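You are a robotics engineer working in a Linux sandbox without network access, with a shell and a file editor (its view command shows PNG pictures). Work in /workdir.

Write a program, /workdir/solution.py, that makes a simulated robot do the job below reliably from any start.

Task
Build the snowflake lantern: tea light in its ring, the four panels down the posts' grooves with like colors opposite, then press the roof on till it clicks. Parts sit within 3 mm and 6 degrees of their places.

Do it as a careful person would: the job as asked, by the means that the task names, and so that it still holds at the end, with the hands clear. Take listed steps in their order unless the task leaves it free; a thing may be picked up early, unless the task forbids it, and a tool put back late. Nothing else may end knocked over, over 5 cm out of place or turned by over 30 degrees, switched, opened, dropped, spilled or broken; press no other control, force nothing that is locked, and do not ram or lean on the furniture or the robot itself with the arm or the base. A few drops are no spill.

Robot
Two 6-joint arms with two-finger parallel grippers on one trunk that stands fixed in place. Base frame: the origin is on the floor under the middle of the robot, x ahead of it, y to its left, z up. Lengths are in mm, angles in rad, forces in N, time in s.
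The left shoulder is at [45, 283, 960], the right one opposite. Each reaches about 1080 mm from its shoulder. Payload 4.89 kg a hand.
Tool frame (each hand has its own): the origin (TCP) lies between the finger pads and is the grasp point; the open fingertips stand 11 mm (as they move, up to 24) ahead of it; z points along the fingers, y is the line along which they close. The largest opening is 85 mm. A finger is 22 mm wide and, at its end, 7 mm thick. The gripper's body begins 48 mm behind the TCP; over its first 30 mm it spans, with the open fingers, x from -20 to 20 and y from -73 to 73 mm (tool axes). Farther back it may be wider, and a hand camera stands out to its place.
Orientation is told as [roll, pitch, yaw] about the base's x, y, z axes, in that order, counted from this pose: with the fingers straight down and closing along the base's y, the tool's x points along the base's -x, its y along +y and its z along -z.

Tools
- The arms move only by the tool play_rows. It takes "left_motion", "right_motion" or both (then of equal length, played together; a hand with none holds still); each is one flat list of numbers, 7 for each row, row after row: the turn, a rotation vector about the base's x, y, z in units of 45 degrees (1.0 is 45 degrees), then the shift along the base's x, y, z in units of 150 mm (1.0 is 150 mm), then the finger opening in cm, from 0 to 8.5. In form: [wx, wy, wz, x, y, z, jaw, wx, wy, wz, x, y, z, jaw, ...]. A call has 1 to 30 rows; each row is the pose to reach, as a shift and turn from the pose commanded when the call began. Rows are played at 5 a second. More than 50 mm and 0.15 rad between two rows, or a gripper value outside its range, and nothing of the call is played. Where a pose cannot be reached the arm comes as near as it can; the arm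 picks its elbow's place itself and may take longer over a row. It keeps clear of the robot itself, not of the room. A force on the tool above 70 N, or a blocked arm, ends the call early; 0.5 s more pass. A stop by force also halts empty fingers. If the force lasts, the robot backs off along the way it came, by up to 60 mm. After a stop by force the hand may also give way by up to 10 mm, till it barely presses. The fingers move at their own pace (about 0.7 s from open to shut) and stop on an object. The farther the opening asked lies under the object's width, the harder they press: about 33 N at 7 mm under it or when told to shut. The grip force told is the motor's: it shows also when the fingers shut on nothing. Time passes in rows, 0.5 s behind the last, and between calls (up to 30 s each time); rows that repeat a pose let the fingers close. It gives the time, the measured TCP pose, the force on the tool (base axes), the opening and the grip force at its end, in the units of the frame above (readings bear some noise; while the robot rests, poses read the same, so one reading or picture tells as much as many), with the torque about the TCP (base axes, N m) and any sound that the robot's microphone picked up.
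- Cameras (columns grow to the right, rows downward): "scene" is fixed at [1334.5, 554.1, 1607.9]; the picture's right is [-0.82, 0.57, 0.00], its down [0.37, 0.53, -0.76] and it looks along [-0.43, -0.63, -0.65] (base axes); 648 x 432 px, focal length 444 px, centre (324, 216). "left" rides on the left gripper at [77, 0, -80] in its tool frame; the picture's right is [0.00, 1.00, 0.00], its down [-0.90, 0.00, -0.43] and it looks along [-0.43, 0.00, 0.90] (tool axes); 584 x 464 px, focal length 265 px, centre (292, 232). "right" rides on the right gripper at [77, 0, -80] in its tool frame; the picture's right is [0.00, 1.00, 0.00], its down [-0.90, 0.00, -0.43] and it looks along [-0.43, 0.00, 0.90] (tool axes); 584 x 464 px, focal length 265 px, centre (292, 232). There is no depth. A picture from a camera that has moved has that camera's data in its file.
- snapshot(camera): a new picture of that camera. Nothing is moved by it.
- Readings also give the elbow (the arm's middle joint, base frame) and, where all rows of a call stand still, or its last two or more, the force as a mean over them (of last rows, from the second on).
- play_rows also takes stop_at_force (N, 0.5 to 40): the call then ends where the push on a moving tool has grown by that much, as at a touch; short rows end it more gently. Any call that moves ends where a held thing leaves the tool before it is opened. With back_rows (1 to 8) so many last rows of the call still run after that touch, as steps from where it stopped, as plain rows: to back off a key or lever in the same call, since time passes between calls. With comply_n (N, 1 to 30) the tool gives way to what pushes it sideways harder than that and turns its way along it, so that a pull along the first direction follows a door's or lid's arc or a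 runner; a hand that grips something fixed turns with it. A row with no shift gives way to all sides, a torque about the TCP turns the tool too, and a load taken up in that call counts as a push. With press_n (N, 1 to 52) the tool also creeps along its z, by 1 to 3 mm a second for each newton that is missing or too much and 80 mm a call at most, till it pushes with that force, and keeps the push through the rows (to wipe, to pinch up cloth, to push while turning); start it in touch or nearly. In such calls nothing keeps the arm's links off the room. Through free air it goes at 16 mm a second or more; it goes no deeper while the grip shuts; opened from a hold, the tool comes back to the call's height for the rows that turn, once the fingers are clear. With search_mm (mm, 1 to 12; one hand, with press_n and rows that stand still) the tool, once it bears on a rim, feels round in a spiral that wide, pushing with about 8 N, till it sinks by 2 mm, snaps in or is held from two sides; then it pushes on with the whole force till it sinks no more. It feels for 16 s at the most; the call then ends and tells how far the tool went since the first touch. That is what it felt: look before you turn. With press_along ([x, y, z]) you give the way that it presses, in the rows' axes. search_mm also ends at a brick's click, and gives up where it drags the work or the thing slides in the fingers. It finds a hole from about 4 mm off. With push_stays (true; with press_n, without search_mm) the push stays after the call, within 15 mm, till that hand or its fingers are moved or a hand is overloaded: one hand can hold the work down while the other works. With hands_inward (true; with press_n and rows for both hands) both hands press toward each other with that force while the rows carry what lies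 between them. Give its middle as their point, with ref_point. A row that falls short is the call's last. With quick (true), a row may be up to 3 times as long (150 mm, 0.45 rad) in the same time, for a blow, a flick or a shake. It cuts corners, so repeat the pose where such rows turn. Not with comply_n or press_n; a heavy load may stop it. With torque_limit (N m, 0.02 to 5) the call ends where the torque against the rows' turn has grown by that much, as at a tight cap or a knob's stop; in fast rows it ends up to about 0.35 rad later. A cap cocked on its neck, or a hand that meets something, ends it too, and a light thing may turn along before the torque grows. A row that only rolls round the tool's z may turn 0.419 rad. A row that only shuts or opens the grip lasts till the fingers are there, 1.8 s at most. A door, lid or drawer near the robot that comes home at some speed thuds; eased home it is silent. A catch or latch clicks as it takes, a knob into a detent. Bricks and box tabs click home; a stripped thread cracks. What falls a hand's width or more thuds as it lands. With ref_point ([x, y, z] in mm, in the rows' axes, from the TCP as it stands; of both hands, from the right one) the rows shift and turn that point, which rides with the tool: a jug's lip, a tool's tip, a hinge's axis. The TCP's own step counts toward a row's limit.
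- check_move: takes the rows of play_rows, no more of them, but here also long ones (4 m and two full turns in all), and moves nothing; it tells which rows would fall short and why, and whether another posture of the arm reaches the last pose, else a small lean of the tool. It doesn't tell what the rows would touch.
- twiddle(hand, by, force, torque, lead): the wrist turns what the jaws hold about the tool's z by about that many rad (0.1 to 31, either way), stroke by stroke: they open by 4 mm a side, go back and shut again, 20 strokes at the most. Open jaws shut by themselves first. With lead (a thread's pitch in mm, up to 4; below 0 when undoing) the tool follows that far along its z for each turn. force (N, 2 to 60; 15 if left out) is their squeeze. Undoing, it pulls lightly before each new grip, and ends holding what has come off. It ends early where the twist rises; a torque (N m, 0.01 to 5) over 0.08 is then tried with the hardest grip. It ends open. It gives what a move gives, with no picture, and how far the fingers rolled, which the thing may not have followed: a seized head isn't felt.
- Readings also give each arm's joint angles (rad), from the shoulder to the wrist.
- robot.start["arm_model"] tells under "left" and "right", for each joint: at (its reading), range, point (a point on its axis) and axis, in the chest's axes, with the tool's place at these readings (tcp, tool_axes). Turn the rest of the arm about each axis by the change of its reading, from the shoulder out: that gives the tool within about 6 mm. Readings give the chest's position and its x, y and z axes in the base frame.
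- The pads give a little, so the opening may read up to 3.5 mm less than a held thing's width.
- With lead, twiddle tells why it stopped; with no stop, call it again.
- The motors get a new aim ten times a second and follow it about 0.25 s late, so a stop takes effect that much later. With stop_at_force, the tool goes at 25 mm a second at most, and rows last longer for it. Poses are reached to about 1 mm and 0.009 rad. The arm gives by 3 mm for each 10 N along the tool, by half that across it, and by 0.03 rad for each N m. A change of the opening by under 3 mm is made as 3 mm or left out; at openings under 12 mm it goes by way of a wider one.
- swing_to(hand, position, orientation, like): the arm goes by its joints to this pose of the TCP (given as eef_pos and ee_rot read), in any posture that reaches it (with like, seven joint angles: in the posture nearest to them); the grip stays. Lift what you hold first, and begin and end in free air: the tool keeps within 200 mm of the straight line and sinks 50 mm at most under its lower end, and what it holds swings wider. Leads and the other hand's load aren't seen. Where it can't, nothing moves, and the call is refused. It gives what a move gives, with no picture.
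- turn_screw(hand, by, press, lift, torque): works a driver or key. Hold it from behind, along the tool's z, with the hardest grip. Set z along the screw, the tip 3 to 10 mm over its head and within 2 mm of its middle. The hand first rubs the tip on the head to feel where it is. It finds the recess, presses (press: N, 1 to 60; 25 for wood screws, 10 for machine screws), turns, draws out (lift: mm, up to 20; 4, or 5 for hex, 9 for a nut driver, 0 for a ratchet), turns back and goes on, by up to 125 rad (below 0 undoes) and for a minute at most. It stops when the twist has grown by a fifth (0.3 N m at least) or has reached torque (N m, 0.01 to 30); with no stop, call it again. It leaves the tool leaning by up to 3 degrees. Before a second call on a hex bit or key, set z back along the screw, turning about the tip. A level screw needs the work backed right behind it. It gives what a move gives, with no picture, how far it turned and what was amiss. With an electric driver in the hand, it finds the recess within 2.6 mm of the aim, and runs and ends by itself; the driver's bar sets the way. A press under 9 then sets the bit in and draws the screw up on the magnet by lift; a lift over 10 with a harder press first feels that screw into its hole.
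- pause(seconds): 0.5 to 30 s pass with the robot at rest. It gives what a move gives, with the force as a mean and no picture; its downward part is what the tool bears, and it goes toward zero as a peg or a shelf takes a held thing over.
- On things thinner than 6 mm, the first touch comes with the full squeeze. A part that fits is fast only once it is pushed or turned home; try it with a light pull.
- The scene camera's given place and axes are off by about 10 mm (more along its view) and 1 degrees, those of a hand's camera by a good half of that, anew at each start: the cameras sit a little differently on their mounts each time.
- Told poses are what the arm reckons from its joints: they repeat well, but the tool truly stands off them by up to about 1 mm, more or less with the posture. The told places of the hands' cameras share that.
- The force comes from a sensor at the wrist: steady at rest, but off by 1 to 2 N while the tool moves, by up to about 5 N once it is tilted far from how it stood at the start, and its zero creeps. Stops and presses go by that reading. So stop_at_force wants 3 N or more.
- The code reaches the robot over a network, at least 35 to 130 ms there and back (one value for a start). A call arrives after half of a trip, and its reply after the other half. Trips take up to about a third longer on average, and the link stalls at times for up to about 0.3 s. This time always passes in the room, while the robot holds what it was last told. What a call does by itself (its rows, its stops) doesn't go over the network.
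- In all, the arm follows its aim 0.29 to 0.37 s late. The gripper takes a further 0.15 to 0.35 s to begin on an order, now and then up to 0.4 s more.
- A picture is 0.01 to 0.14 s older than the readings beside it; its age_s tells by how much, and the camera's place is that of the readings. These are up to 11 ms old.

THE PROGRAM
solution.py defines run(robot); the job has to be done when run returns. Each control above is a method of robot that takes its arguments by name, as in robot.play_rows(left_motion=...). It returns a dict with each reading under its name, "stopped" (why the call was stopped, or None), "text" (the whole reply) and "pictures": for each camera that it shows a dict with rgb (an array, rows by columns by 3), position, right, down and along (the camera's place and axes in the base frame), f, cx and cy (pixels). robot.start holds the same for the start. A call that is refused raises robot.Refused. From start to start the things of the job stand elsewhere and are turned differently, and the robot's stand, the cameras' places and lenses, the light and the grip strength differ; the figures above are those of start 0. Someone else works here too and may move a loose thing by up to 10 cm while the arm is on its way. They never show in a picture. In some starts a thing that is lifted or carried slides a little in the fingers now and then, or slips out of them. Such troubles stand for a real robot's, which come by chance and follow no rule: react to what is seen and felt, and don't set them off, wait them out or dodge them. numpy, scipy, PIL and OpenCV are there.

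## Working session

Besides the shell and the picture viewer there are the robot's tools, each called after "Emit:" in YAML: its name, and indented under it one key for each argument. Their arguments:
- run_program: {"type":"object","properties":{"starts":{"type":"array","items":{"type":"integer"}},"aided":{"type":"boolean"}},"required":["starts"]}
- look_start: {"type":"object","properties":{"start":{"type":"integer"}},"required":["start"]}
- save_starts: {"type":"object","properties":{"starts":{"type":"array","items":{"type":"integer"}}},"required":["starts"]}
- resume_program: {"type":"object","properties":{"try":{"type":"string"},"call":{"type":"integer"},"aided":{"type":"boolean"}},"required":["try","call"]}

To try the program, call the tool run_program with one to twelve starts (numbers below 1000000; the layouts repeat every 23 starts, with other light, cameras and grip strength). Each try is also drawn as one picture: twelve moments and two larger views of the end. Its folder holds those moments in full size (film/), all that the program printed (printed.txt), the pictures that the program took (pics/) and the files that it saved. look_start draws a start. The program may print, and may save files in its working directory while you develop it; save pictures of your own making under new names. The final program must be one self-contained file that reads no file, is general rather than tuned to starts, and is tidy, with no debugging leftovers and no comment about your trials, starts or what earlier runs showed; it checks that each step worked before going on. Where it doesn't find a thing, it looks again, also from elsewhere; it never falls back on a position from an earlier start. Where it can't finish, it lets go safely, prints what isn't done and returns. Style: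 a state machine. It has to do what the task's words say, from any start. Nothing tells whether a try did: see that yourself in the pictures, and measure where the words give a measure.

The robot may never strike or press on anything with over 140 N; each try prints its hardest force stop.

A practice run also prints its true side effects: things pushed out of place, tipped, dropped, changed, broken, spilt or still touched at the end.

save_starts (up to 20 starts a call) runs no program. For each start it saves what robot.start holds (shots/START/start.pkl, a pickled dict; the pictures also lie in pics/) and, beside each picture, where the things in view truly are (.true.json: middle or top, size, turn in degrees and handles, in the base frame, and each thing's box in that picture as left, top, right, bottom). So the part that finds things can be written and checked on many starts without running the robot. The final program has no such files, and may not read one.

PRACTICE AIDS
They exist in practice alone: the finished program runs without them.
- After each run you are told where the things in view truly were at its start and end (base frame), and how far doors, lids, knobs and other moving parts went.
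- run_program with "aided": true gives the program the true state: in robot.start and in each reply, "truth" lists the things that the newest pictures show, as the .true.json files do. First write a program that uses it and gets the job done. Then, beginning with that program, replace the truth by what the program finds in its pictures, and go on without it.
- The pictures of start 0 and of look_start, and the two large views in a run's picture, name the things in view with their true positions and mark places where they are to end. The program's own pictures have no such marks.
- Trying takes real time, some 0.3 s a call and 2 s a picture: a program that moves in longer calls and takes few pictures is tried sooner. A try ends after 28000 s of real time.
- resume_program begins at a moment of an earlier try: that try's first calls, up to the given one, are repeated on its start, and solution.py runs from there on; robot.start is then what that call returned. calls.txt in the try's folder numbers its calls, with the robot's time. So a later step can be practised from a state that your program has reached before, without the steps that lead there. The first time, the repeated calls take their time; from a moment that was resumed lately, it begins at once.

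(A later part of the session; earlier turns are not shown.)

```bash
cd /workdir && cat src/a_geometry.py src/b_fit.py
```

```text
"""Builds the snowflake lantern: tea light, four panels, roof.

Every part is known by its shape. Its pose comes from fitting the shape's
edges to the pictures of the hand cameras. While one hand holds a part over its
place, the other hand looks on, so that part and lantern are measured together.
Lengths are in mm, angles in degrees, poses are 4 x 4 matrices.
"""
import itertools
from collections import Counter, defaultdict, namedtuple
from functools import cached_property, lru_cache

import cv2
import numpy as np
from numpy.linalg import inv, norm
from scipy.ndimage import binary_dilation, binary_erosion, binary_fill_holes, label
from scipy.optimize import least_squares
from scipy.spatial import ConvexHull
from scipy.spatial.distance import cdist
from scipy.spatial.transform import Rotation

# ---------------------------------------------------------------- poses

X, Y, Z = np.eye(3)


def shift(*offset):
    matrix = np.eye(4)
    matrix[:3, 3] = np.ravel(offset)
    return matrix


def rotation(vector):
    """The turn by a rotation vector in degrees."""
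    matrix = np.eye(4)
    matrix[:3, :3] = cv2.Rodrigues(np.radians(np.asarray(vector, float)))[0]
    return matrix


def twist(six):
    return shift(six[:3]) @ rotation(six[3:])


def untwist(pose):
    return np.r_[pose[:3, 3], Rotation.from_matrix(pose[:3, :3]).as_rotvec(degrees=True)]


def carry(pose, points):
    return np.asarray(points, float) @ pose[:3, :3].T + pose[:3, 3]


def placed(pose, position):
    """The orientation of pose at another position."""
    return shift(position - pose[:3, 3]) @ pose


def unit(vector):
    return vector / np.maximum(norm(vector, axis=-1, keepdims=True), 1e-9)


def angle(a, b):
    return np.degrees(np.arctan2(norm(np.cross(a, b)), np.dot(a, b)))


def swing(a, b):
    """The shortest turn from direction a to direction b, as a rotation vector."""
    return unit(np.cross(a, b)) * angle(a, b)


def gap(a, b):
    """Distance and angle between two poses."""
    six = untwist(inv(a) @ b)
    return norm(six[:3]), norm(six[3:])


def heading(vector):
    return np.degrees(np.arctan2(vector[1], vector[0]))


def span(limit, step):
    count = int(limit / step)
    return np.arange(-count, count + 1) * float(step)


# ---------------------------------------------------------------- shapes

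FINGERS_DOWN = rotation(180 * Y)


def box(x0, x1, y0, y1, z0, z1):
    return np.array(list(itertools.product((x0, x1), (y0, y1), (z0, z1))), float)


def circle(radius, z, count):
    turn = np.arange(count) * 2 * np.pi / count
    return np.c_[radius * np.cos(turn), radius * np.sin(turn), np.full(count, float(z))]


def cylinder(radius, z0, z1):
    return np.vstack([circle(radius, z0, 12), circle(radius, z1, 12)])


def square(half, z):
    return np.array([(half, half, z), (-half, half, z), (-half, -half, z), (half, -half, z)], float)


def line(a, b, count):
    """Samples of a straight edge: rows of point and direction."""
    a, b = np.asarray(a, float), np.asarray(b, float)
    share = ((np.arange(count) + 0.5) / count - 0.5) * max(0.2, 1 - 2 / norm(b - a)) + 0.5
    return np.c_[a + share[:, None] * (b - a), np.tile(unit(b - a), (count, 1))]


def outline(corners, count):
    return np.vstack([line(a, b, count) for a, b in zip(corners, np.roll(corners, -1, 0))])


def rim(radius, z, count):
    points = circle(radius, z, count)
    return np.c_[points, unit(np.cross(Z, points))]


class Shape:
    """Convex solids with what pictures show of them: edges, round flanks and points of known colour."""

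    def __init__(self, solids, edges=(), flanks=(), paint=None):
        self.solids, self.flanks, self.paint = solids, flanks, paint or {}
        self.edges = np.vstack([np.empty((0, 6)), *edges])
        faces = [np.unique(ConvexHull(solid).equations.round(5), axis=0) for solid in solids]
        self.planes = np.vstack(faces)
        self.firsts = np.cumsum([0] + [len(face) for face in faces[:-1]])
        self.corners = np.vstack(solids)

    def features(self, eye):
        """The edge samples for a camera at eye, and which of them show as pale stripes."""
        samples = [self.edges]
        for (r0, z0), (r1, z1), count in self.flanks:
            slope = (r1 - r0) / (z1 - z0)
            cosine = (r0 + slope * (eye[2] - z0)) / max(norm(eye[:2]), 1e-6)
            for side in (1, -1) if abs(cosine) < 0.95 else ():
                turn = np.arctan2(eye[1], eye[0]) + side * np.arccos(cosine)
                out = np.array([np.cos(turn), np.sin(turn), 0])
                samples.append(line(r0 * out + z0 * Z, r1 * out + z1 * Z, count))
        samples = np.vstack(samples)
        return samples, np.zeros(len(samples), bool)

    def painted(self, eye):
        """For each colour, the points that have it for a camera at eye."""
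        return self.paint

    def hides(self, points, eye, grow):
        """Which points are hidden from the eye by the solids, grown by so much."""
        depth = points @ self.planes[:, :3].T + self.planes[:, 3] - grow
        rate = (eye - points) @ self.planes[:, :3].T + 1e-12
        cross = -depth / rate
        enter = np.maximum.reduceat(np.where(rate < 0, cross, 0), self.firsts, axis=1)
        leave = np.minimum.reduceat(np.where(rate > 0, cross, 1), self.firsts, axis=1)
        return (np.maximum(enter, 0) < np.minimum(leave, 1)).any(1)

    def distance(self, points):
        """For each point, a lower bound of its distance from the solids."""
        depth = points @ self.planes[:, :3].T + self.planes[:, 3]
        return np.maximum.reduceat(depth, self.firsts, axis=1).min(1)

    @cached_property
    def skin(self):
        """Points all over the surface, for clearance checks."""
        points = []
        for solid in self.solids:
            for a, b, c in solid[ConvexHull(solid).simplices]:
                count = int(max(norm(a - b), norm(b - c), norm(c - a)) / 4) + 1
                i, j = np.triu_indices(count + 1)
                points.append(a + np.outer(i, b - c) / count + np.outer(j, c - a) / count)
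        points = np.vstack(points)
        keep = np.unique(np.floor(points / 6), axis=0, return_index=True)[1]
        return np.vstack([points[keep], self.corners])


# The lantern's frame has its origin under the middle of its base, on the board.
FLOOR, POST_TOP = 12.0, 107.0
GROOVE_LINE, RING_RADIUS, RING_TOP = 41.0, 19.05, 18.0
BOARD_HALF, BOARD_THICKNESS = np.array([95.0, 280.0]), 9.0
RACKS = [np.array([x, y, 0.0]) for y in (114, 222) for x in (-44, 44)]
RACK_TOP = 16.0
PANEL_HALF, PANEL_HEIGHT = 38.0, 94.0
LIGHT_RADIUS, LIGHT_BODY, LIGHT_HEIGHT = 18.4, 16.1, 35.0
ROOF_HALF, ROOF_SEAT, KNOB_RADIUS, KNOB_FOOT, KNOB_TOP = 56.25, 100.7, 8.0, 37.6, 55.0


def base_shape():
    inner, outer, lip, cheek, deep = 35.1, 46.95, 39.6, 42.4, 38.5
    section = np.array([(inner, inner), (lip, inner), (lip, deep), (cheek, deep), (cheek, inner),
                        (outer, inner), (outer, outer), (inner, outer), (inner, cheek),
                        (deep, cheek), (deep, lip), (inner, lip)])
    solids = [box(-52, 52, -52, 52, 0, FLOOR - 0.7)]
    edges = [outline(square(52, FLOOR - 0.7), 20), rim(RING_RADIUS, RING_TOP, 32), rim(22.25, RING_TOP, 32)]
    for signs in itertools.product((1, -1), repeat=2):
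        corners = section * signs
        for i, corner in enumerate(corners):
            edges.append(line([*corner, POST_TOP], [*corners[(i + 1) % 12], POST_TOP], 5 if i in (5, 6) else 1))
            if i in (0, 1, 4, 5, 6, 7, 8, 11):
                edges.append(line([*corner, FLOOR], [*corner, POST_TOP], 10))
        for part in ((inner, lip, inner, lip), (deep, outer, deep, outer),
                     (cheek, outer, inner, outer), (inner, outer, cheek, outer)):
            solids.append(box(*part, 0, POST_TOP) * [*signs, 1])
    return Shape(solids, edges)


def board_shape():
    (a, b), low = BOARD_HALF, -BOARD_THICKNESS
    return Shape([box(-a, a, -b, b, low, 0), box(-170, 900, -900, 900, low - 30, low)])


def light_shape():
    flame = [(2.6, LIGHT_BODY + 1), (4.0, 22.0), (0.8, LIGHT_HEIGHT - 0.5)]
    return Shape([cylinder(LIGHT_RADIUS, 0, LIGHT_BODY), np.vstack([circle(*ring, 6) for ring in flame])],
                 [rim(LIGHT_RADIUS, LIGHT_BODY, 48), rim(LIGHT_RADIUS, 1, 40)],
                 [((LIGHT_RADIUS, 1), (LIGHT_RADIUS, LIGHT_BODY - 1), 5), ((4.3, 24.0), (1.85, 33.0), 5)],
                 {"yellow": np.outer((21, 23, 25, 27), Z), "cream": circle(13, 12, 12)})


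def roof_shape():
    eave, peak = square(ROOF_HALF, 9.65), square(7.0, KNOB_FOOT)
    return Shape([np.vstack([square(ROOF_HALF, 7.0), eave, peak]), box(-50, 50, -50, 50, 0, 7.5),
                  cylinder(KNOB_RADIUS, KNOB_FOOT - 1, KNOB_TOP)],
                 [outline(eave, 20), rim(KNOB_RADIUS - 0.5, KNOB_TOP, 12),
                  *[line(a, b, 8) for a, b in zip(eave, peak)]],
                 [((KNOB_RADIUS, KNOB_FOOT + 2), (KNOB_RADIUS, KNOB_TOP - 2), 6)],
                 {"yellow": np.vstack([circle(44, 12, 16), circle(28, 20, 8)])})


class PanelShape(Shape):
    """A sheet in the x-z plane, standing on its origin, with a pale snowflake and a pale core."""

    MIDDLE = np.array([0, 0, PANEL_HEIGHT / 2])
    RIM = np.array([(-1, 0, -1), (1, 0, -1), (1, 0, 1), (-1, 0, 1)]) * [PANEL_HALF, 0, PANEL_HEIGHT / 2]
    FLAKE_SPREAD = 14.0

    def __init__(self):
        def sixfold(*spots):
            return np.array([carry(rotation((turn + 60 * k) * Y), radius * Z) for radius, turn in spots for k in range(6)])

        flake = sixfold((5, 30), (13, 0), (28, 0), (23, 17), (23, -17))
        ground = np.vstack([sixfold((15, 30), (30, 30)), outline(self.RIM * [0.83, 0, 0.9], 6)[:, :3]])
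        super().__init__([box(-PANEL_HALF, PANEL_HALF, -1, 1, 0, PANEL_HEIGHT)], [outline(self.RIM + self.MIDDLE, 24)],
                         paint={"pale": flake + self.MIDDLE, "panel": ground + self.MIDDLE})

    def features(self, eye):
        samples = self.edges.copy()
        sight = eye - samples[:, :3]
        facing = (np.cross(samples[:, 3:], -Y) * sight).sum(1)
        breadth = 2 * facing / np.hypot(facing, eye[1]) / norm(sight, axis=1)
        edge_on = abs(unit(eye - self.MIDDLE)[1]) < 0.17
        stripes = (breadth > 0.01) | edge_on
        samples[:, 1] = np.sign(eye[1]) * np.where(facing > 0, 0.4, 1.0) * ~stripes
        shown = ~stripes | (facing > 0.15 * norm(sight, axis=1))
        return samples[shown], stripes[shown]

    def painted(self, eye):
        if abs(unit(eye - self.MIDDLE)[1]) < 0.3:
            return {}
        return {colour: points + np.sign(eye[1]) * Y for colour, points in self.paint.items()}


def fingertips(opening):
    """How far the fingertips stand ahead of the TCP."""
    return 24 - 13 * (opening / 85) ** 2


@lru_cache(maxsize=None)
def hand_shape(opening, with_camera=True):
    tip, pad = fingertips(opening), opening / 2
    finger = [box(-11, 11, pad, pad + 7, tip - 38, tip), box(-10, 10, pad + 6, pad + 14, tip - 42, tip - 6),
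              np.vstack([box(-14, 14, pad, pad + 16, tip - 40, tip - 37),
                         box(-15, 15, pad, pad + 34, tip - 52, tip - 46),
                         box(-20, 20, 3, 66 + 0.08 * opening, -82, -66)])]
    solids = finger + [solid * [1, -1, 1] for solid in finger]
    solids += [box(-20, 20, -42, 42, -105, -48), cylinder(43, -290, -100), box(-57, -30, -19, 19, -128, -82)]
    return Shape(solids + [box(35, 100, -16, 16, -125, -80)] * with_camera)


BASE, BOARD, LIGHT, ROOF, PANEL = base_shape(), board_shape(), light_shape(), roof_shape(), PanelShape()
RACK_BARS = Shape([box(-7, 7, -45, 45, 0, RACK_TOP) + rack for rack in RACKS])


class Body:
    """A shape at a pose."""

    def __init__(self, shape, pose):
        self.shape, self.pose = shape, pose

    def hides(self, points, eye, grow):
        local = inv(self.pose)
        return self.shape.hides(carry(local, points), carry(local, eye), grow)

    def distance(self, points):
        return self.shape.distance(carry(inv(self.pose), points))


def clearance(shape, pose, obstacles, enough=15.0):
    """How near the shape at this pose comes to the obstacles, up to enough."""
    points = carry(pose, shape.skin)
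    least = enough
    for body in obstacles:
        local, corners = carry(inv(body.pose), points), body.shape.corners
        near = local[((local > corners.min(0) - least) & (local < corners.max(0) + least)).all(1)]
        if len(near):
            least = min(least, body.shape.distance(near).min())
    return least


# ---------------------------------------------------------------- fitting shapes to pictures

Fit = namedtuple("Fit", "support count")
DAYLIGHT = np.array([-0.05, -0.02])  # the hue of white, till the camera's own is known


class View:
    """A picture, its camera's pose, and the hands that stand in its way."""

    def __init__(self, picture, mount, white, hands, tool):
        axes = np.array([picture["right"], picture["down"], picture["along"]], float).T
        self.told = shift(picture["position"])
        self.told[:3, :3] = Rotation.from_matrix(axes).as_matrix()
        self.pose = self.told @ mount
        self.focal = picture["f"]
        self.centre = np.array([picture["cx"], picture["cy"]]) - 0.5
        rgb = np.asarray(picture["rgb"], np.float32)
        self.rgb = rgb * np.float32(170 / max(np.percentile(rgb, 90), 20))
        self.size = np.array(rgb.shape[1::-1])
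        self.hands, self.tool = hands, tool
        levels = np.log(cv2.GaussianBlur(self.rgb, (0, 0), 0.8) + 8)
        self.hue, self.brightness = levels[..., :2] - levels[..., 1:], levels[..., 1]
        self.colours = self.masks(white)

    @property
    def eye(self):
        return self.pose[:3, 3]

    def project(self, points):
        local = (points - self.eye) @ self.pose[:3, :3]
        return local[..., :2] / np.maximum(local[..., 2:], 1e-3) * self.focal + self.centre

    def rays(self, pixels):
        return unit(np.c_[(pixels - self.centre) / self.focal, np.ones(len(pixels))] @ self.pose[:3, :3].T)

    def inside(self, pixels):
        return ((pixels > 4) & (pixels < self.size - 5)).all(-1)

    def sees(self, points, scene, body):
        """Which of the body's points lie in the picture and are not hidden. A panel cannot sink into the board."""
        seen = self.inside(self.project(points))
        blockers = [(hand, 1.5) for hand in self.hands]
        blockers += [(other, -0.3 if other is body or other.shape in (BOARD, RACK_BARS) else 0.5)
                     for other in scene if (body.shape, other.shape) != (PANEL, BOARD)]
        for blocker, grow in blockers:
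            if seen.any():
                seen[seen] = ~blocker.hides(points[seen], self.eye, grow)
        return seen

    def read(self, image, pixels):
        """An image of this view's size at whole pixels."""
        at = np.clip(np.rint(pixels), 0, self.size - 1).astype(int)
        return image[at[..., 1], at[..., 0]]

    def features(self, body, scene):
        """The body's edge samples in sight: points, pixels, normals in the picture, stripe or not."""
        samples, stripes = body.shape.features(carry(inv(body.pose), self.eye))
        points, along = carry(body.pose, samples[:, :3]), samples[:, 3:] @ body.pose[:3, :3].T
        seen = self.sees(points, [body] + [other for other in scene if other is not body], body)
        seen &= norm(np.cross(unit(points - self.eye), along), axis=1) > 0.12
        points, pixels = points[seen], self.project(points[seen])
        along = unit(self.project(points + 0.1 * along[seen]) - pixels)
        return points, pixels, along[:, ::-1] * [-1, 1], stripes[seen]

    def paint(self, body, scene):
        """For each of the body's colours, its points in sight."""
        others = [other for other in scene if other is not body]
        for colour, points in body.shape.painted(carry(inv(body.pose), self.eye)).items():
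            points = carry(body.pose, points)
            yield colour, points[self.sees(points, others, body)]

    @cached_property
    def contrast(self):
        """How clear an edge is at each pixel, for eight directions of its normal."""
        smooth = cv2.GaussianBlur(self.rgb, (0, 0), 1.0)
        dx, dy = cv2.Sobel(smooth, -1, 1, 0) / 8, cv2.Sobel(smooth, -1, 0, 1) / 8
        across = np.dstack([norm(dx * np.cos(turn) + dy * np.sin(turn), axis=2)
                            for turn in np.arange(8, dtype=np.float32) * np.float32(np.pi / 8)])
        clear = np.maximum(across - np.roll(across, 4, axis=2), 0)
        return clear / (clear + 10)

    def masks(self, white):
        """Where the colours of the parts show, given the hue of white."""
        warm, sunny = (self.hue - np.float32(white)).transpose(2, 0, 1)
        masks = {"red": (warm > 0.6) & (sunny < 0.31),
                 "green": (warm < -0.24) & (sunny > 0.06),
                 "yellow": (warm > 0.09) & (warm < 0.49) & (sunny > 0.34),
                 "white": (np.abs(warm) < 0.14) & (np.abs(sunny) < 0.13) & (self.brightness > 4.7),
                 "cream": (np.abs(warm - 0.06) < 0.1) & (np.abs(sunny - 0.12) < 0.13) & (self.brightness > 4.2)}
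        masks["panel"] = masks["red"] | masks["green"]
        masks["pale"] = ~masks["panel"]
        return masks

    def shows(self, colour, points):
        """Whether the picture has this colour at each of the points."""
        pixels = self.project(points)
        return self.read(self.colours[colour], pixels) & self.inside(pixels)

    def blobs(self, colour, height, smallest, largest):
        """Where patches of a colour lie if they are at that height, for sizes in a range (mm)."""
        _, _, stats, middles = cv2.connectedComponentsWithStats(self.colours[colour].astype(np.uint8))
        found = []
        for area, ray in zip(stats[1:, cv2.CC_STAT_AREA], self.rays(middles[1:])):
            if area >= 5 and ray[2] < -0.2:
                point = self.eye + ray * (height - self.eye[2]) / ray[2]
                size = np.sqrt(area) * ((point - self.eye) @ self.pose[:3, 2]) / self.focal
                found += [point] * bool(smallest < size < largest)
        return found

    def find_edges(self, pixels, normals, reach, stripes):
        """How far along each normal the picture's edge or stripe lies, and how clear it is."""
        steps = span(reach + 2.5, 0.5)
        profile = 0
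        for aside in (-1, 0, 1):
            at = (pixels + aside * normals[:, ::-1] * [-1, 1])[:, None] + steps[:, None] * normals[:, None]
            profile += cv2.remap(self.rgb, at.astype(np.float32), None, cv2.INTER_CUBIC,
                                 borderMode=cv2.BORDER_REPLICATE) / 3
        pale, steps = profile.min(2), steps[3:-3]
        ridge = np.maximum(pale[:, 3:-3] - (pale[:, :-6] + pale[:, 6:]) / 2, 0)
        ridge *= pale[:, 3:-3] > np.maximum(pale[:, :-6], pale[:, 6:]) - 0.5 * ridge
        signal = np.where(stripes[:, None], ridge, norm(profile[:, 4:-2] - profile[:, 2:-4], axis=2))
        middle = signal[:, 1:-1]
        peaks = (middle >= signal[:, :-2]) & (middle > signal[:, 2:]) & (middle > 7)
        merit = peaks * np.sqrt(middle) * np.exp(-0.5 * (steps[1:-1] / reach) ** 2)
        rows, best = np.arange(len(pixels)), merit.argmax(1) + 1
        before, peak, after = (signal[rows, best + k] for k in (-1, 0, 1))
        offset = steps[best] + 0.25 * (before - after) / np.minimum(before - 2 * peak + after, -1e-6)
        return offset, peak * (merit.max(1) > 0)

    def agreement(self, body, scene):
        """The share of the body's edge samples that the picture confirms, and their number."""
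        _, pixels, normals, stripes = self.features(body, scene)
        if not len(pixels):
            return Fit(0.0, 0)
        offset, strength = self.find_edges(pixels, normals, 1.5, stripes)
        return Fit(float(np.mean((np.abs(offset) < 0.8) & (strength > 0))), len(pixels))


def agreement(body, views, scene):
    fits = [view.agreement(body, scene) for view in views]
    count = sum(fit.count for fit in fits)
    return Fit(sum(fit.support * fit.count for fit in fits) / max(count, 1), count)


def colour_shares(body, views, scene, moves=np.eye(4)[None]):
    """For each of the body's colours in sight, and each small move in the room, the share of points that show it."""
    hits = defaultdict(list)
    for view in views:
        for colour, points in view.paint(body, scene):
            hits[colour].append(view.shows(colour, moved(moves, points)))
    hits = {colour: np.hstack(found) for colour, found in hits.items()}
    return {colour: found.mean(1) for colour, found in hits.items() if found.shape[1] >= 3}


def moved(moves, points):
    return points @ moves[:, :3, :3].transpose(0, 2, 1) + moves[:, None, :3, 3]


def match(body, views, scene, moves):
    """For each small move of the body in the room, how well its edges and colours then match the pictures."""
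    total, count = np.zeros(len(moves)), 0
    for view in views:
        points, _, normals, _ = view.features(body, scene)
        every = max(1, len(points) // 150)
        points, normals = points[::every], normals[::every]
        direction = np.rint(np.arctan2(normals[:, 1], normals[:, 0]) * 8 / np.pi).astype(int) % 8
        pixels = view.project(moved(moves, points))
        at = np.clip(np.rint(pixels), 0, view.size - 1).astype(int)
        total += (view.contrast[at[..., 1], at[..., 0], direction] * view.inside(pixels)).sum(1)
        count += len(points)
    shares = colour_shares(body, views, scene, moves)
    return total / max(count, 1) + (np.prod(list(shares.values()), axis=0) if shares else 0)


def search(body, views, scene, *ranges, frame=None):
    """Moves the body to the best of a grid of shifts and turns (six ranges) in a frame, or in its own."""
    frame = body.pose if frame is None else frame
    grid = np.array(list(itertools.product(*ranges)), float)
    moves = np.tile(np.eye(4), (len(grid), 1, 1))
    moves[:, :3, :3] = Rotation.from_rotvec(grid[:, 3:], degrees=True).as_matrix()
    moves[:, :3, 3] = grid[:, :3]
    moves = frame @ moves @ inv(frame)
    scores = np.concatenate([match(body, views, scene, moves[i:i + 4000]) for i in range(0, len(moves), 4000)])
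    scores -= 0.02 * norm(grid / np.maximum(np.abs(grid).max(0), 1), axis=1)
    body.pose = moves[scores.argmax()] @ body.pose
    return scores.max()


def best_poses(scored, count):
    return [pose for _, pose in sorted(scored, key=lambda item: -item[0])[:count]]


def adjust(bodies, views, scene, doubts, reaches=(4, 3, 2.5, 2, 1.5, 1.5)):
    """Fits poses to the edges of the bodies in the views.

    doubts names the bodies and views that may move, each with six standard
    deviations in its own frame. Returns the covariance of them all.
    """
    free = list(doubts)
    starts = [thing.pose for thing in free]
    prior = np.diag(np.concatenate([np.asarray(doubts[thing], float) ** -2 for thing in free]))
    normal = prior
    for reach in reaches:
        rows, misses, weights = [np.empty((0, len(prior)))], [[]], [[]]
        for view, body in itertools.product(views, bodies):
            points, pixels, normals, stripes = view.features(body, scene)
            if not len(points):
                continue
            offset, strength = view.find_edges(pixels, normals, reach, stripes)
            local = (points - view.eye) @ view.pose[:3, :3]
            slope = np.c_[normals, -(normals * local[:, :2]).sum(1) / local[:, 2]] * view.focal / local[:, 2:]
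            slope = slope @ view.pose[:3, :3].T
            row = np.zeros((len(points), len(prior)))
            for thing, sign in ((body, 1), (view, -1)):
                if thing in doubts:
                    axes, i = thing.pose[:3, :3], 6 * free.index(thing)
                    lever = np.radians(np.cross(points - thing.pose[:3, 3], slope))
                    row[:, i:i + 6] = sign * np.c_[slope @ axes, lever @ axes]
            rows.append(row)
            misses.append(offset)
            weights.append(strength / (strength + 15))
        rows, misses, weights = np.vstack(rows), np.concatenate(misses), np.concatenate(weights)
        drift = np.concatenate([untwist(inv(start) @ thing.pose) for start, thing in zip(starts, free)])
        step = np.zeros(len(prior))
        for _ in range(5):
            weighted = rows.T * weights / (1 + ((misses - rows @ step) / (0.3 * reach)) ** 2) / 0.6 ** 2
            normal = weighted @ rows + prior
            step = np.linalg.solve(normal, weighted @ misses - prior @ drift)
        for i, thing in enumerate(free):
            thing.pose = thing.pose @ twist(step[6 * i:6 * i + 6])
    return inv(normal)


def doubt(mm, degrees):
    return [mm] * 3 + [degrees] * 3
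```

```bash
cd /workdir && cat src/c_find.py src/d_arm.py src/f_plan.py
```

```text
# ---------------------------------------------------------------- finding the lantern

IN_RACKS = [shift(rack + 2 * X) @ rotation(-2 * Y) @ rotation(90 * Z) for rack in RACKS]  # the slots lean a little
PANEL_FACE = np.array([(x, 0, z) for x in (-32, 32) for z in (28, 48, 68, 88)] + [(0, 0, 89)], float)
WHITE_FLOOR = np.vstack([circle(10, FLOOR, 4), circle(30, FLOOR, 8)])
STILL = [0]


def spot_lantern(view):
    """The best two unlike poses at which a white floor and four racked panels match the picture's colours."""
    places = np.stack(np.meshgrid(span(350, 7) + 750, span(500, 7), span(100, 20) + 800), -1).reshape(-1, 3)
    places = places[view.shows("white", places + FLOOR * Z)]
    places = places[view.shows("white", places[:, None] + WHITE_FLOOR).mean(1) > 0.6]
    scored = []
    for yaw in range(0, 360, 4):
        turn, rest, score = rotation(yaw * Z), places, np.zeros(len(places))
        for rack in IN_RACKS:
            share = view.shows("panel", rest[:, None] + carry(turn @ rack, PANEL_FACE)).mean(1)
            rest, score = rest[share > 0.3], (score + share)[share > 0.3]
        score += view.shows("white", rest[:, None] + carry(turn, outline(square(47, FLOOR), 4)[:, :3])).mean(1)
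        if len(rest):
            scored.append((score.max(), shift(rest[score.argmax()]) @ turn))
    poses = best_poses(scored, len(scored))
    return poses[:1] + [pose for pose in poses if gap(pose, poses[0])[1] > 45][:1]


def fixtures(pose):
    """The board and the racked panels that go with a lantern at this pose."""
    return [Body(BOARD, pose), Body(RACK_BARS, pose)] + [Body(PANEL, pose @ rack) for rack in IN_RACKS]


class Sighting:
    """Where an arm's camera stood, seen from the lantern's base, how sure that is, and the hues of the floor."""

    def __init__(self, arm, view, guess, rough):
        base, scene = Body(BASE, guess), fixtures(guess)
        if rough:
            search(base, [view], scene, span(24, 2), span(24, 2), span(32, 4), STILL, STILL, span(4, 2))
        search(base, [view], scene, span(8, 1), span(8, 1), span(9, 1.5), STILL, STILL, STILL)
        scene = fixtures(base.pose)
        covariance = adjust([base], [view], scene, {view: doubt(10, 1.5)}, (3, 2.5, 2, 2, 1.5, 1.5, 1.5))
        fit = view.agreement(base, scene)
        self.good = fit.support > 0.66 and fit.count > 100
        self.arm, self.view, self.camera = arm, view, inv(base.pose) @ view.pose
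        self.hues = view.read(view.hue, view.project(carry(base.pose, WHITE_FLOOR)))
        self.weight = inv(np.linalg.cholesky(covariance + np.diag(doubt(0.3, 0.05)) ** 2))


def calibrate(arms, sightings, guess):
    """Finds how the cameras sit on their mounts and how they show white; returns the pose of the base."""
    doubts = np.array([200, 200, 200, 0.3, 0.3, 30] + doubt(6, 0.5) * len(arms))

    def misses(values):
        base, *mounts = (twist(six) for six in values.reshape(-1, 6))
        return np.concatenate([values / doubts] + [
            seen.weight @ untwist(inv(guess @ base @ seen.camera) @ seen.view.told @ mounts[arms.index(seen.arm)])
            for seen in sightings])

    solution = least_squares(misses, np.zeros(len(doubts)), loss="soft_l1", f_scale=2)
    base, *mounts = (twist(six) for six in solution.x.reshape(-1, 6))
    for arm, mount in zip(arms, mounts):
        hues = [hue for seen in sightings if seen.arm is arm for hue in seen.hues]
        arm.mount, arm.white = mount, np.median(hues or [DAYLIGHT], axis=0)
    base = guess @ base
    base = shift(base[:3, 3]) @ rotation(heading(base[:3, 0]) * Z)
    for seen in sightings:
        seen.view.pose, seen.view.colours = base @ seen.camera, seen.view.masks(seen.arm.white)
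    return base

# ---------------------------------------------------------------- arms

CAMERA = np.array([77.0, 0.0, -80.0])
CLEAR_SIGHT = unit(np.array([-0.22, 0.0, 1.0]))


def tool_pose(position, yaw, lean):
    """Fingers down and turned by yaw, then leaned so that they point away from the camera's side."""
    return shift(position) @ rotation(yaw * Z) @ rotation(-lean * Y) @ FINGERS_DOWN


def looking_at(target, yaw, lean, distance):
    """The tool pose whose camera has the target in the part of its picture that the fingers leave free."""
    return tool_pose(target, yaw, lean) @ shift(-CAMERA - distance * CLEAR_SIGHT)


def between(a, b, share):
    """A pose on the way from a to b. The wrist never winds through the backward direction."""
    parts = []
    for pose in (a, b):
        tilt = swing(-Z, pose[:3, 2])
        parts.append(np.r_[pose[:3, 3], tilt, heading(-(rotation(-tilt) @ pose)[:3, 0])])
    mix = parts[0] + share * (parts[1] - parts[0])
    return shift(mix[:3]) @ rotation(mix[3:6]) @ rotation(mix[6] * Z) @ FINGERS_DOWN


def way(a, b, step=40.0):
    """The poses from a to b, at most one row apart."""
    halves = [between(a, b, k / 8) for k in range(9)]
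    turn = max(gap(p, q)[1] for p, q in zip(halves, halves[1:])) * 8
    count = int(max(gap(a, b)[0] / step, turn / 7.5)) + 1
    return [between(a, b, k / count) for k in range(1, count + 1)]


class Reach:
    """What an arm can reach with its elbow up, and where its links then lie, from the robot's arm model."""

    def __init__(self, model, chest):
        points, axes = np.array(model["point"]) + chest, np.array(model["axis"])
        self.foot = points[0]
        self.offsets = (points - points[0]) @ axes[1]
        self.hand = (np.array(model["tcp"]) + chest - points[5]) @ model["tool_axes"][2]
        self.wrist = abs((points[6] - points[5]) @ axes[5])
        self.upper, self.fore = (norm(np.cross(points[j] - points[i], axes[1])) for i, j in ((1, 3), (3, 4)))

    def plane(self, pose):
        """The normal of the arm's plane, the wrist's direction, and the forearm's end as seen from the shoulder."""
        centre = pose[:3, 3] - self.hand * pose[:3, 2] - self.foot
        bearing = np.arctan2(centre[1], centre[0]) - np.arcsin(self.offsets[5] / max(norm(centre[:2]), 250))
        across = np.array([-np.sin(bearing), np.cos(bearing), 0])
        out = np.cross(pose[:3, 2], across)
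        return across, out, centre - self.wrist * unit(out) - self.offsets[5] * across

    def spare(self, pose):
        """The length that the arm has to spare at this pose; below 0 it is out of reach."""
        _, out, end = self.plane(pose)
        if norm(end[:2]) < 200 or norm(out) < 0.45 or angle(unit(out), -pose[:3, 0]) > 150:
            return -100.0
        return self.upper + self.fore - norm(end)

    def links(self, pose):
        """Points along the middle of the arm's links."""
        across, out, end = self.plane(pose)
        along = min(self.upper, (self.upper ** 2 - self.fore ** 2 + end @ end) / (2 * norm(end)))
        elbow = along * unit(end) + np.sqrt(self.upper ** 2 - along ** 2) * np.cross(unit(end), across)
        joints = [(0 * Z, 1), (elbow, 1), (elbow, 3), (end, 4), (end, 5), (end + self.wrist * unit(out), 5)]
        chain = [self.foot + point + self.offsets[joint] * across for point, joint in joints]
        chain.append(carry(pose, -60 * Z))
        return np.vstack([np.linspace(a, b, int(norm(b - a) / 30) + 2) for a, b in zip(chain, chain[1:])])


class Arm:
    """One arm with its hand and camera."""

    def __init__(self, rig, name, side):
        self.rig, self.name, self.side = rig, name, side
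        self.reach = Reach(rig.robot.start["arm_model"][name], np.array(rig.reading["chest position"]))
        self.mount, self.white = np.eye(4), DAYLIGHT
        self.aim, self.jaw = self.pose, 85.0
        self.home = tool_pose(self.reach.foot + [420, -60 * side, 170], 0, 0)

    @property
    def pose(self):
        turn = Rotation.from_euler("xyz", self.rig.reading[self.name + "_ee_rot"]).as_rotvec(degrees=True)
        return shift(self.rig.reading[self.name + "_eef_pos"]) @ rotation(turn) @ FINGERS_DOWN

    @property
    def opening(self):
        return self.rig.reading[self.name + "_grip_width"]

    @property
    def force(self):
        return np.array(self.rig.reading[self.name + "_force"])

    def hand(self, with_camera=True):
        return Body(hand_shape(round(self.opening), with_camera), self.pose)

    def rows(self, poses):
        """The poses as rows, which count from the pose that the arm aims at."""
        rows = []
        for pose in poses:
            turn = untwist(pose @ inv(self.aim))[3:]
            rows += [*(turn / 45), *((pose[:3, 3] - self.aim[:3, 3]) / 150), self.jaw / 10]
        return [float(value) for value in rows]

    def note_aim(self, goal):
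        """Estimates the aim: near the goal if the tool got there, else where the tool is."""
        miss = untwist(inv(goal) @ self.pose)
        arrived = norm(miss[:3]) < 2 and norm(miss[3:]) < 1 and not self.rig.reading["stopped"]
        self.aim = goal @ twist(0.35 * miss) if arrived else self.pose

    def play(self, poses, **options):
        """Plays the poses and tells why they ended early, if they did: "stopped" or "short"."""
        for first in range(0, len(poses), 30):
            batch = poses[first:first + 30]
            motion = {self.name + "_motion": self.rows(batch)}
            reading = self.rig.reading = self.rig.robot.play_rows(**motion, **options)
            self.note_aim(batch[-1])
            self.rig.clicked |= any(word in str(reading.get("heard")) for word in ("snap", "click"))
            if reading["stopped"]:
                return "stopped"
            if "out of reach" in reading["text"]:
                return "short"
        return None

    def move(self, *goals, step=40.0, **options):
        poses, last = [], self.aim
        for goal in goals:
            poses += way(last, goal, step)
            last = goal
        return self.play(poses, **options)

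    def slide(self, offset, step=40.0, **options):
        return self.move(shift(offset) @ self.aim, step=step, **options)

    def set_jaw(self, opening):
        self.jaw = opening
        self.play([self.aim])

    def look(self):
        picture = self.rig.robot.snapshot(camera=self.name)["pictures"][self.name]
        return View(picture, self.mount, self.white, [arm.hand(arm is not self) for arm in self.rig.arms], self.pose)


class Rig:
    """The robot with its latest reading."""

    def __init__(self, robot):
        self.robot, self.reading, self.clicked = robot, robot.start, False
        self.arms = [Arm(self, "left", 1), Arm(self, "right", -1)]

    def other(self, arm):
        return self.arms[arm is self.arms[0]]



# ---------------------------------------------------------------- planning

Plan = namedtuple("Plan", "cost arm grip jaws seat final")


def raised(pose, height):
    return shift(height * Z) @ pose


def eased(arm, pose):
    """The pose, with the fingers leaned outward as far as the arm needs to reach it."""
    outward = np.cross(-Z, unit((pose[:3, 3] - arm.reach.foot) * [1, 1, 0]))
    for _ in range(25):
        if arm.reach.spare(pose) > 15:
            break
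        pose = placed(rotation(2 * outward) @ pose, pose[:3, 3])
    return pose


def apart(arm, poses, other, others, distance=162):
    """Whether two arms keep that far from each other at all of these poses."""
    return min(cdist(arm.reach.links(a), other.reach.links(b)).min() for a in poses for b in others) > distance


def hidden_share(points, eye, bodies):
    return np.any([body.hides(points, eye, 0) for body in bodies], axis=0).mean()


class Planner:
    """Chooses grips, ways and viewpoints that are in reach and keep clear of the scene.

    A load is a part with its pose in the tool's frame.
    """

    def __init__(self, arms, scene):
        self.arms, self.scene = arms, scene

    def aloft(self, arm, pose, load=None):
        """The pose raised till the hand and its load pass over everything on the board."""
        top = self.scene.top
        for _ in range(3):
            spare = carry(pose, hand_shape(24).corners)[:, 2].min() - top - HEADROOM
            if load:
                part, hold = load
                spare = min(spare, carry(pose @ hold, part.shape.corners)[:, 2].min() - top - part.headroom)
            pose = eased(arm, raised(pose, max(0, -spare)))
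        return pose

    def route(self, arm, start, goal, load=None):
        """Waypoints up from the start, across, and down to the goal."""
        a, b = self.aloft(arm, start, load), self.aloft(arm, goal, load)
        across = [self.aloft(arm, between(a, b, k / 4), load) for k in (1, 2, 3) if gap(a, b)[0] > 60]
        return [a, *across, b, goal]

    def straight(self, pose):
        """How far a part at this pose moves straight up or down: out of a rack, or out of the lantern."""
        x, y, z = carry(inv(self.scene.base.pose), pose[:3, 3])
        return POST_TOP + HOVER - z if max(abs(x), abs(y)) < 50 and z < POST_TOP else RACK_TOP + 8

    def reach_cost(self, arm, pose, grip):
        tool = pose @ grip
        spare = min(arm.reach.spare(tool), arm.reach.spare(raised(tool, self.straight(pose))))
        if spare < 4 or angle(tool[:3, 2], -Z) > 50:
            return np.inf
        return max(0, 32 - spare) ** 2 / 120 + (heading(-tool[:3, 0]) / 90) ** 4 / 4

    def room_cost(self, part, pose, plan, grazing=0):
        """What it costs that hand and part come near other things on their way to this pose, or from it."""
        others, tool, hold = self.scene.without(part), pose @ plan.grip, inv(plan.grip)
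        top = raised(tool, self.straight(pose))
        slanted = way(top, self.aloft(plan.arm, top, (part, hold)), 25)
        least = grazing + min(clearance(part.shape, at @ hold, others, 10 - grazing) for at in slanted)
        for at in [tool, *way(tool, top, 25), *slanted]:
            if least > 1:
                least = min(least, clearance(hand_shape(plan.jaws.open), at, others, 10))
        return (10 - least) ** 2 / 16 if least > 1 else np.inf

    def cheapest(self, part, options, start, frame):
        """The best of the plans, with the room at the start and at their seats counted in; None if none works."""
        best, least, at_start = None, np.inf, {}
        for option in sorted(options, key=lambda option: option.cost):
            if option.cost >= least:
                break
            key = option.arm, id(option.grip)
            if key not in at_start:
                at_start[key] = self.room_cost(part, start, option, grazing=3)
            cost = option.cost + at_start[key]
            if cost < least and option.seat is not None:
                cost += self.room_cost(part, frame @ option.seat, option)
            if cost < least:
                best, least = option._replace(cost=cost), cost
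        return best

    def plan(self, part, arms, final=True):
        """An arm, a grip and a seat for the part, or with final false, a place to put it down."""
        options, frame = [], (self.scene.base if final else self.scene.board).pose
        for arm, grip in itertools.product(arms, part.grips()):
            cost = grip.cost + self.reach_cost(arm, part.pose, grip.pose)
            for seat in (part.seats if final else part.rests)(grip.pose) if cost < np.inf else ():
                total = cost + self.reach_cost(arm, frame @ seat, grip.pose)
                options.append(Plan(total, arm, grip.pose, part.jaws, seat, final))
        return self.cheapest(part, options, part.pose, frame)

    def plan_pick_up(self, part):
        """An arm and a grip that take a lying panel by its edges."""
        options = [Plan(grip.cost + self.reach_cost(arm, part.pose, grip.pose), arm, grip.pose, EDGEWISE, None, False)
                   for arm in self.arms for grip in part.edge_grips()]
        return self.cheapest(part, options, raised(part.pose, 3), None)

    def plan_hand_over(self, giver, taker, part, hold):
        """The pose in which the giver holds out a panel, with its free end rising, and the taker's plan."""
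        options = []
        for final, back, turn, lean in itertools.product((True, False), (40, 100), (70, 55), range(30, 71, 10)):
            if options and not final:
                break
            position = [self.scene.base.pose[0, 3] - back, 20 * giver.side, self.scene.top + 100]
            offer = tool_pose(position, -turn * giver.side, lean)
            part.pose = part.upright(offer @ hold)
            plan = giver.reach.spare(offer) > 15 and self.plan(part, [taker], final)
            tool, part.pose = plan and part.pose @ plan.grip, None
            if plan and apart(giver, [offer], taker, [tool], 90) and \
                    clearance(hand_shape(plan.jaws.open), tool, [Body(hand_shape(85), offer)]) > 8:
                options.append((offer, plan._replace(cost=plan.cost + lean / 15)))
        return min(options, key=lambda option: option[1].cost, default=(None, None))

    def share_grooves(self):
        """Gives each loose panel a free groove, with like colours opposite and easy reach."""
        loose = [panel for panel in self.scene.panels if panel.seat is None]
        taken = {panel.groove: panel for panel in self.scene.panels if panel.seat is not None}
        free = [groove for groove in range(4) if groove not in taken]
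        costs = {}
        for panel, groove in itertools.product(loose, free):
            panel.groove = groove
            plan = panel.pose is not None and self.plan(panel, self.arms)
            costs[panel, groove] = plan.cost if plan else (self.scene.base.pose @ GROOVES[groove])[0, 3] / 5

        def cost(order):
            sides = {**taken, **dict(zip(order, loose))}
            unlike = sum(sides[groove].colour != sides[groove + 2].colour for groove in (0, 1))
            return 1000 * unlike + sum(costs[panel, groove] for groove, panel in zip(order, loose))

        for groove, panel in zip(min(itertools.permutations(free), key=cost), loose):
            panel.groove = groove

    def viewpoints(self, arm, target, leans, distances):
        """Tool poses in reach from which the arm's camera sees the target, on the arm's own side."""
        poses = [looking_at(target, *how) for how in itertools.product(span(90, 15), leans, distances)]
        return [pose for pose in poses if arm.reach.spare(pose) > 15 and (pose[1, 3] - target[1]) * arm.side > -40]

    def roomy(self, pose, bodies):
        return clearance(hand_shape(85), pose, bodies, 30) >= 30

    def vantage(self, part, target, face, distance, earlier):
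        """An arm and a pose that would show the part at the target, near the face's line and unlike earlier sights."""
        around, others = target + cylinder(20, 0, 20), self.scene.without(part)

        def merit(option):
            eye = carry(option[1], CAMERA)
            novelty = min([35] + [angle(eye - target, sight) for sight in earlier]) / 35
            return novelty - 2 * hidden_share(around, eye, others) + min(0.9, abs(unit(eye - target) @ face))

        options = [(arm, self.aloft(arm, pose)) for arm, other in (self.arms, self.arms[::-1])
                   for pose in self.viewpoints(arm, target, (0, 15, 30, 45), [distance])
                   if apart(arm, [pose], other, [other.home])]
        return max(options, key=merit, default=(self.arms[0], self.arms[0].home))

    def lookout(self, helper, plan, part, earlier):
        """A pose, unlike the earlier ones, from which the helper sees the part enter its seat."""
        seat = self.scene.base.pose @ plan.seat
        entering = raised(seat, part.mouth - plan.seat[2, 3])
        tools = [eased(plan.arm, raised(seat @ plan.grip, rise))
                 for rise in np.linspace(0, POST_TOP + part.headroom - plan.seat[2, 3], 3)]
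        others, hands = self.scene.without(part), [Body(hand_shape(plan.jaws.open), tool) for tool in tools]
        target, points = entering[:3, 3], carry(entering, part.shape.edges[:, :3])

        def merit(pose):
            eye = carry(pose, CAMERA)
            clear = (1 - hidden_share(points, eye, others)) * abs(unit(target - eye) @ tools[0][:3, 1])
            return clear - norm(target - eye) / 1500 - sum(gap(pose, other)[1] < 20 for other in earlier)

        for pose in sorted(self.viewpoints(helper, target, (20, 35, 50, 60), (200, 250, 300)), key=merit)[::-1]:
            if apart(helper, [pose], plan.arm, tools) and self.roomy(pose, others + hands) and \
                    apart(helper, self.route(helper, helper.home, pose), plan.arm, tools[-1:]):
                return pose
        return helper.home
```

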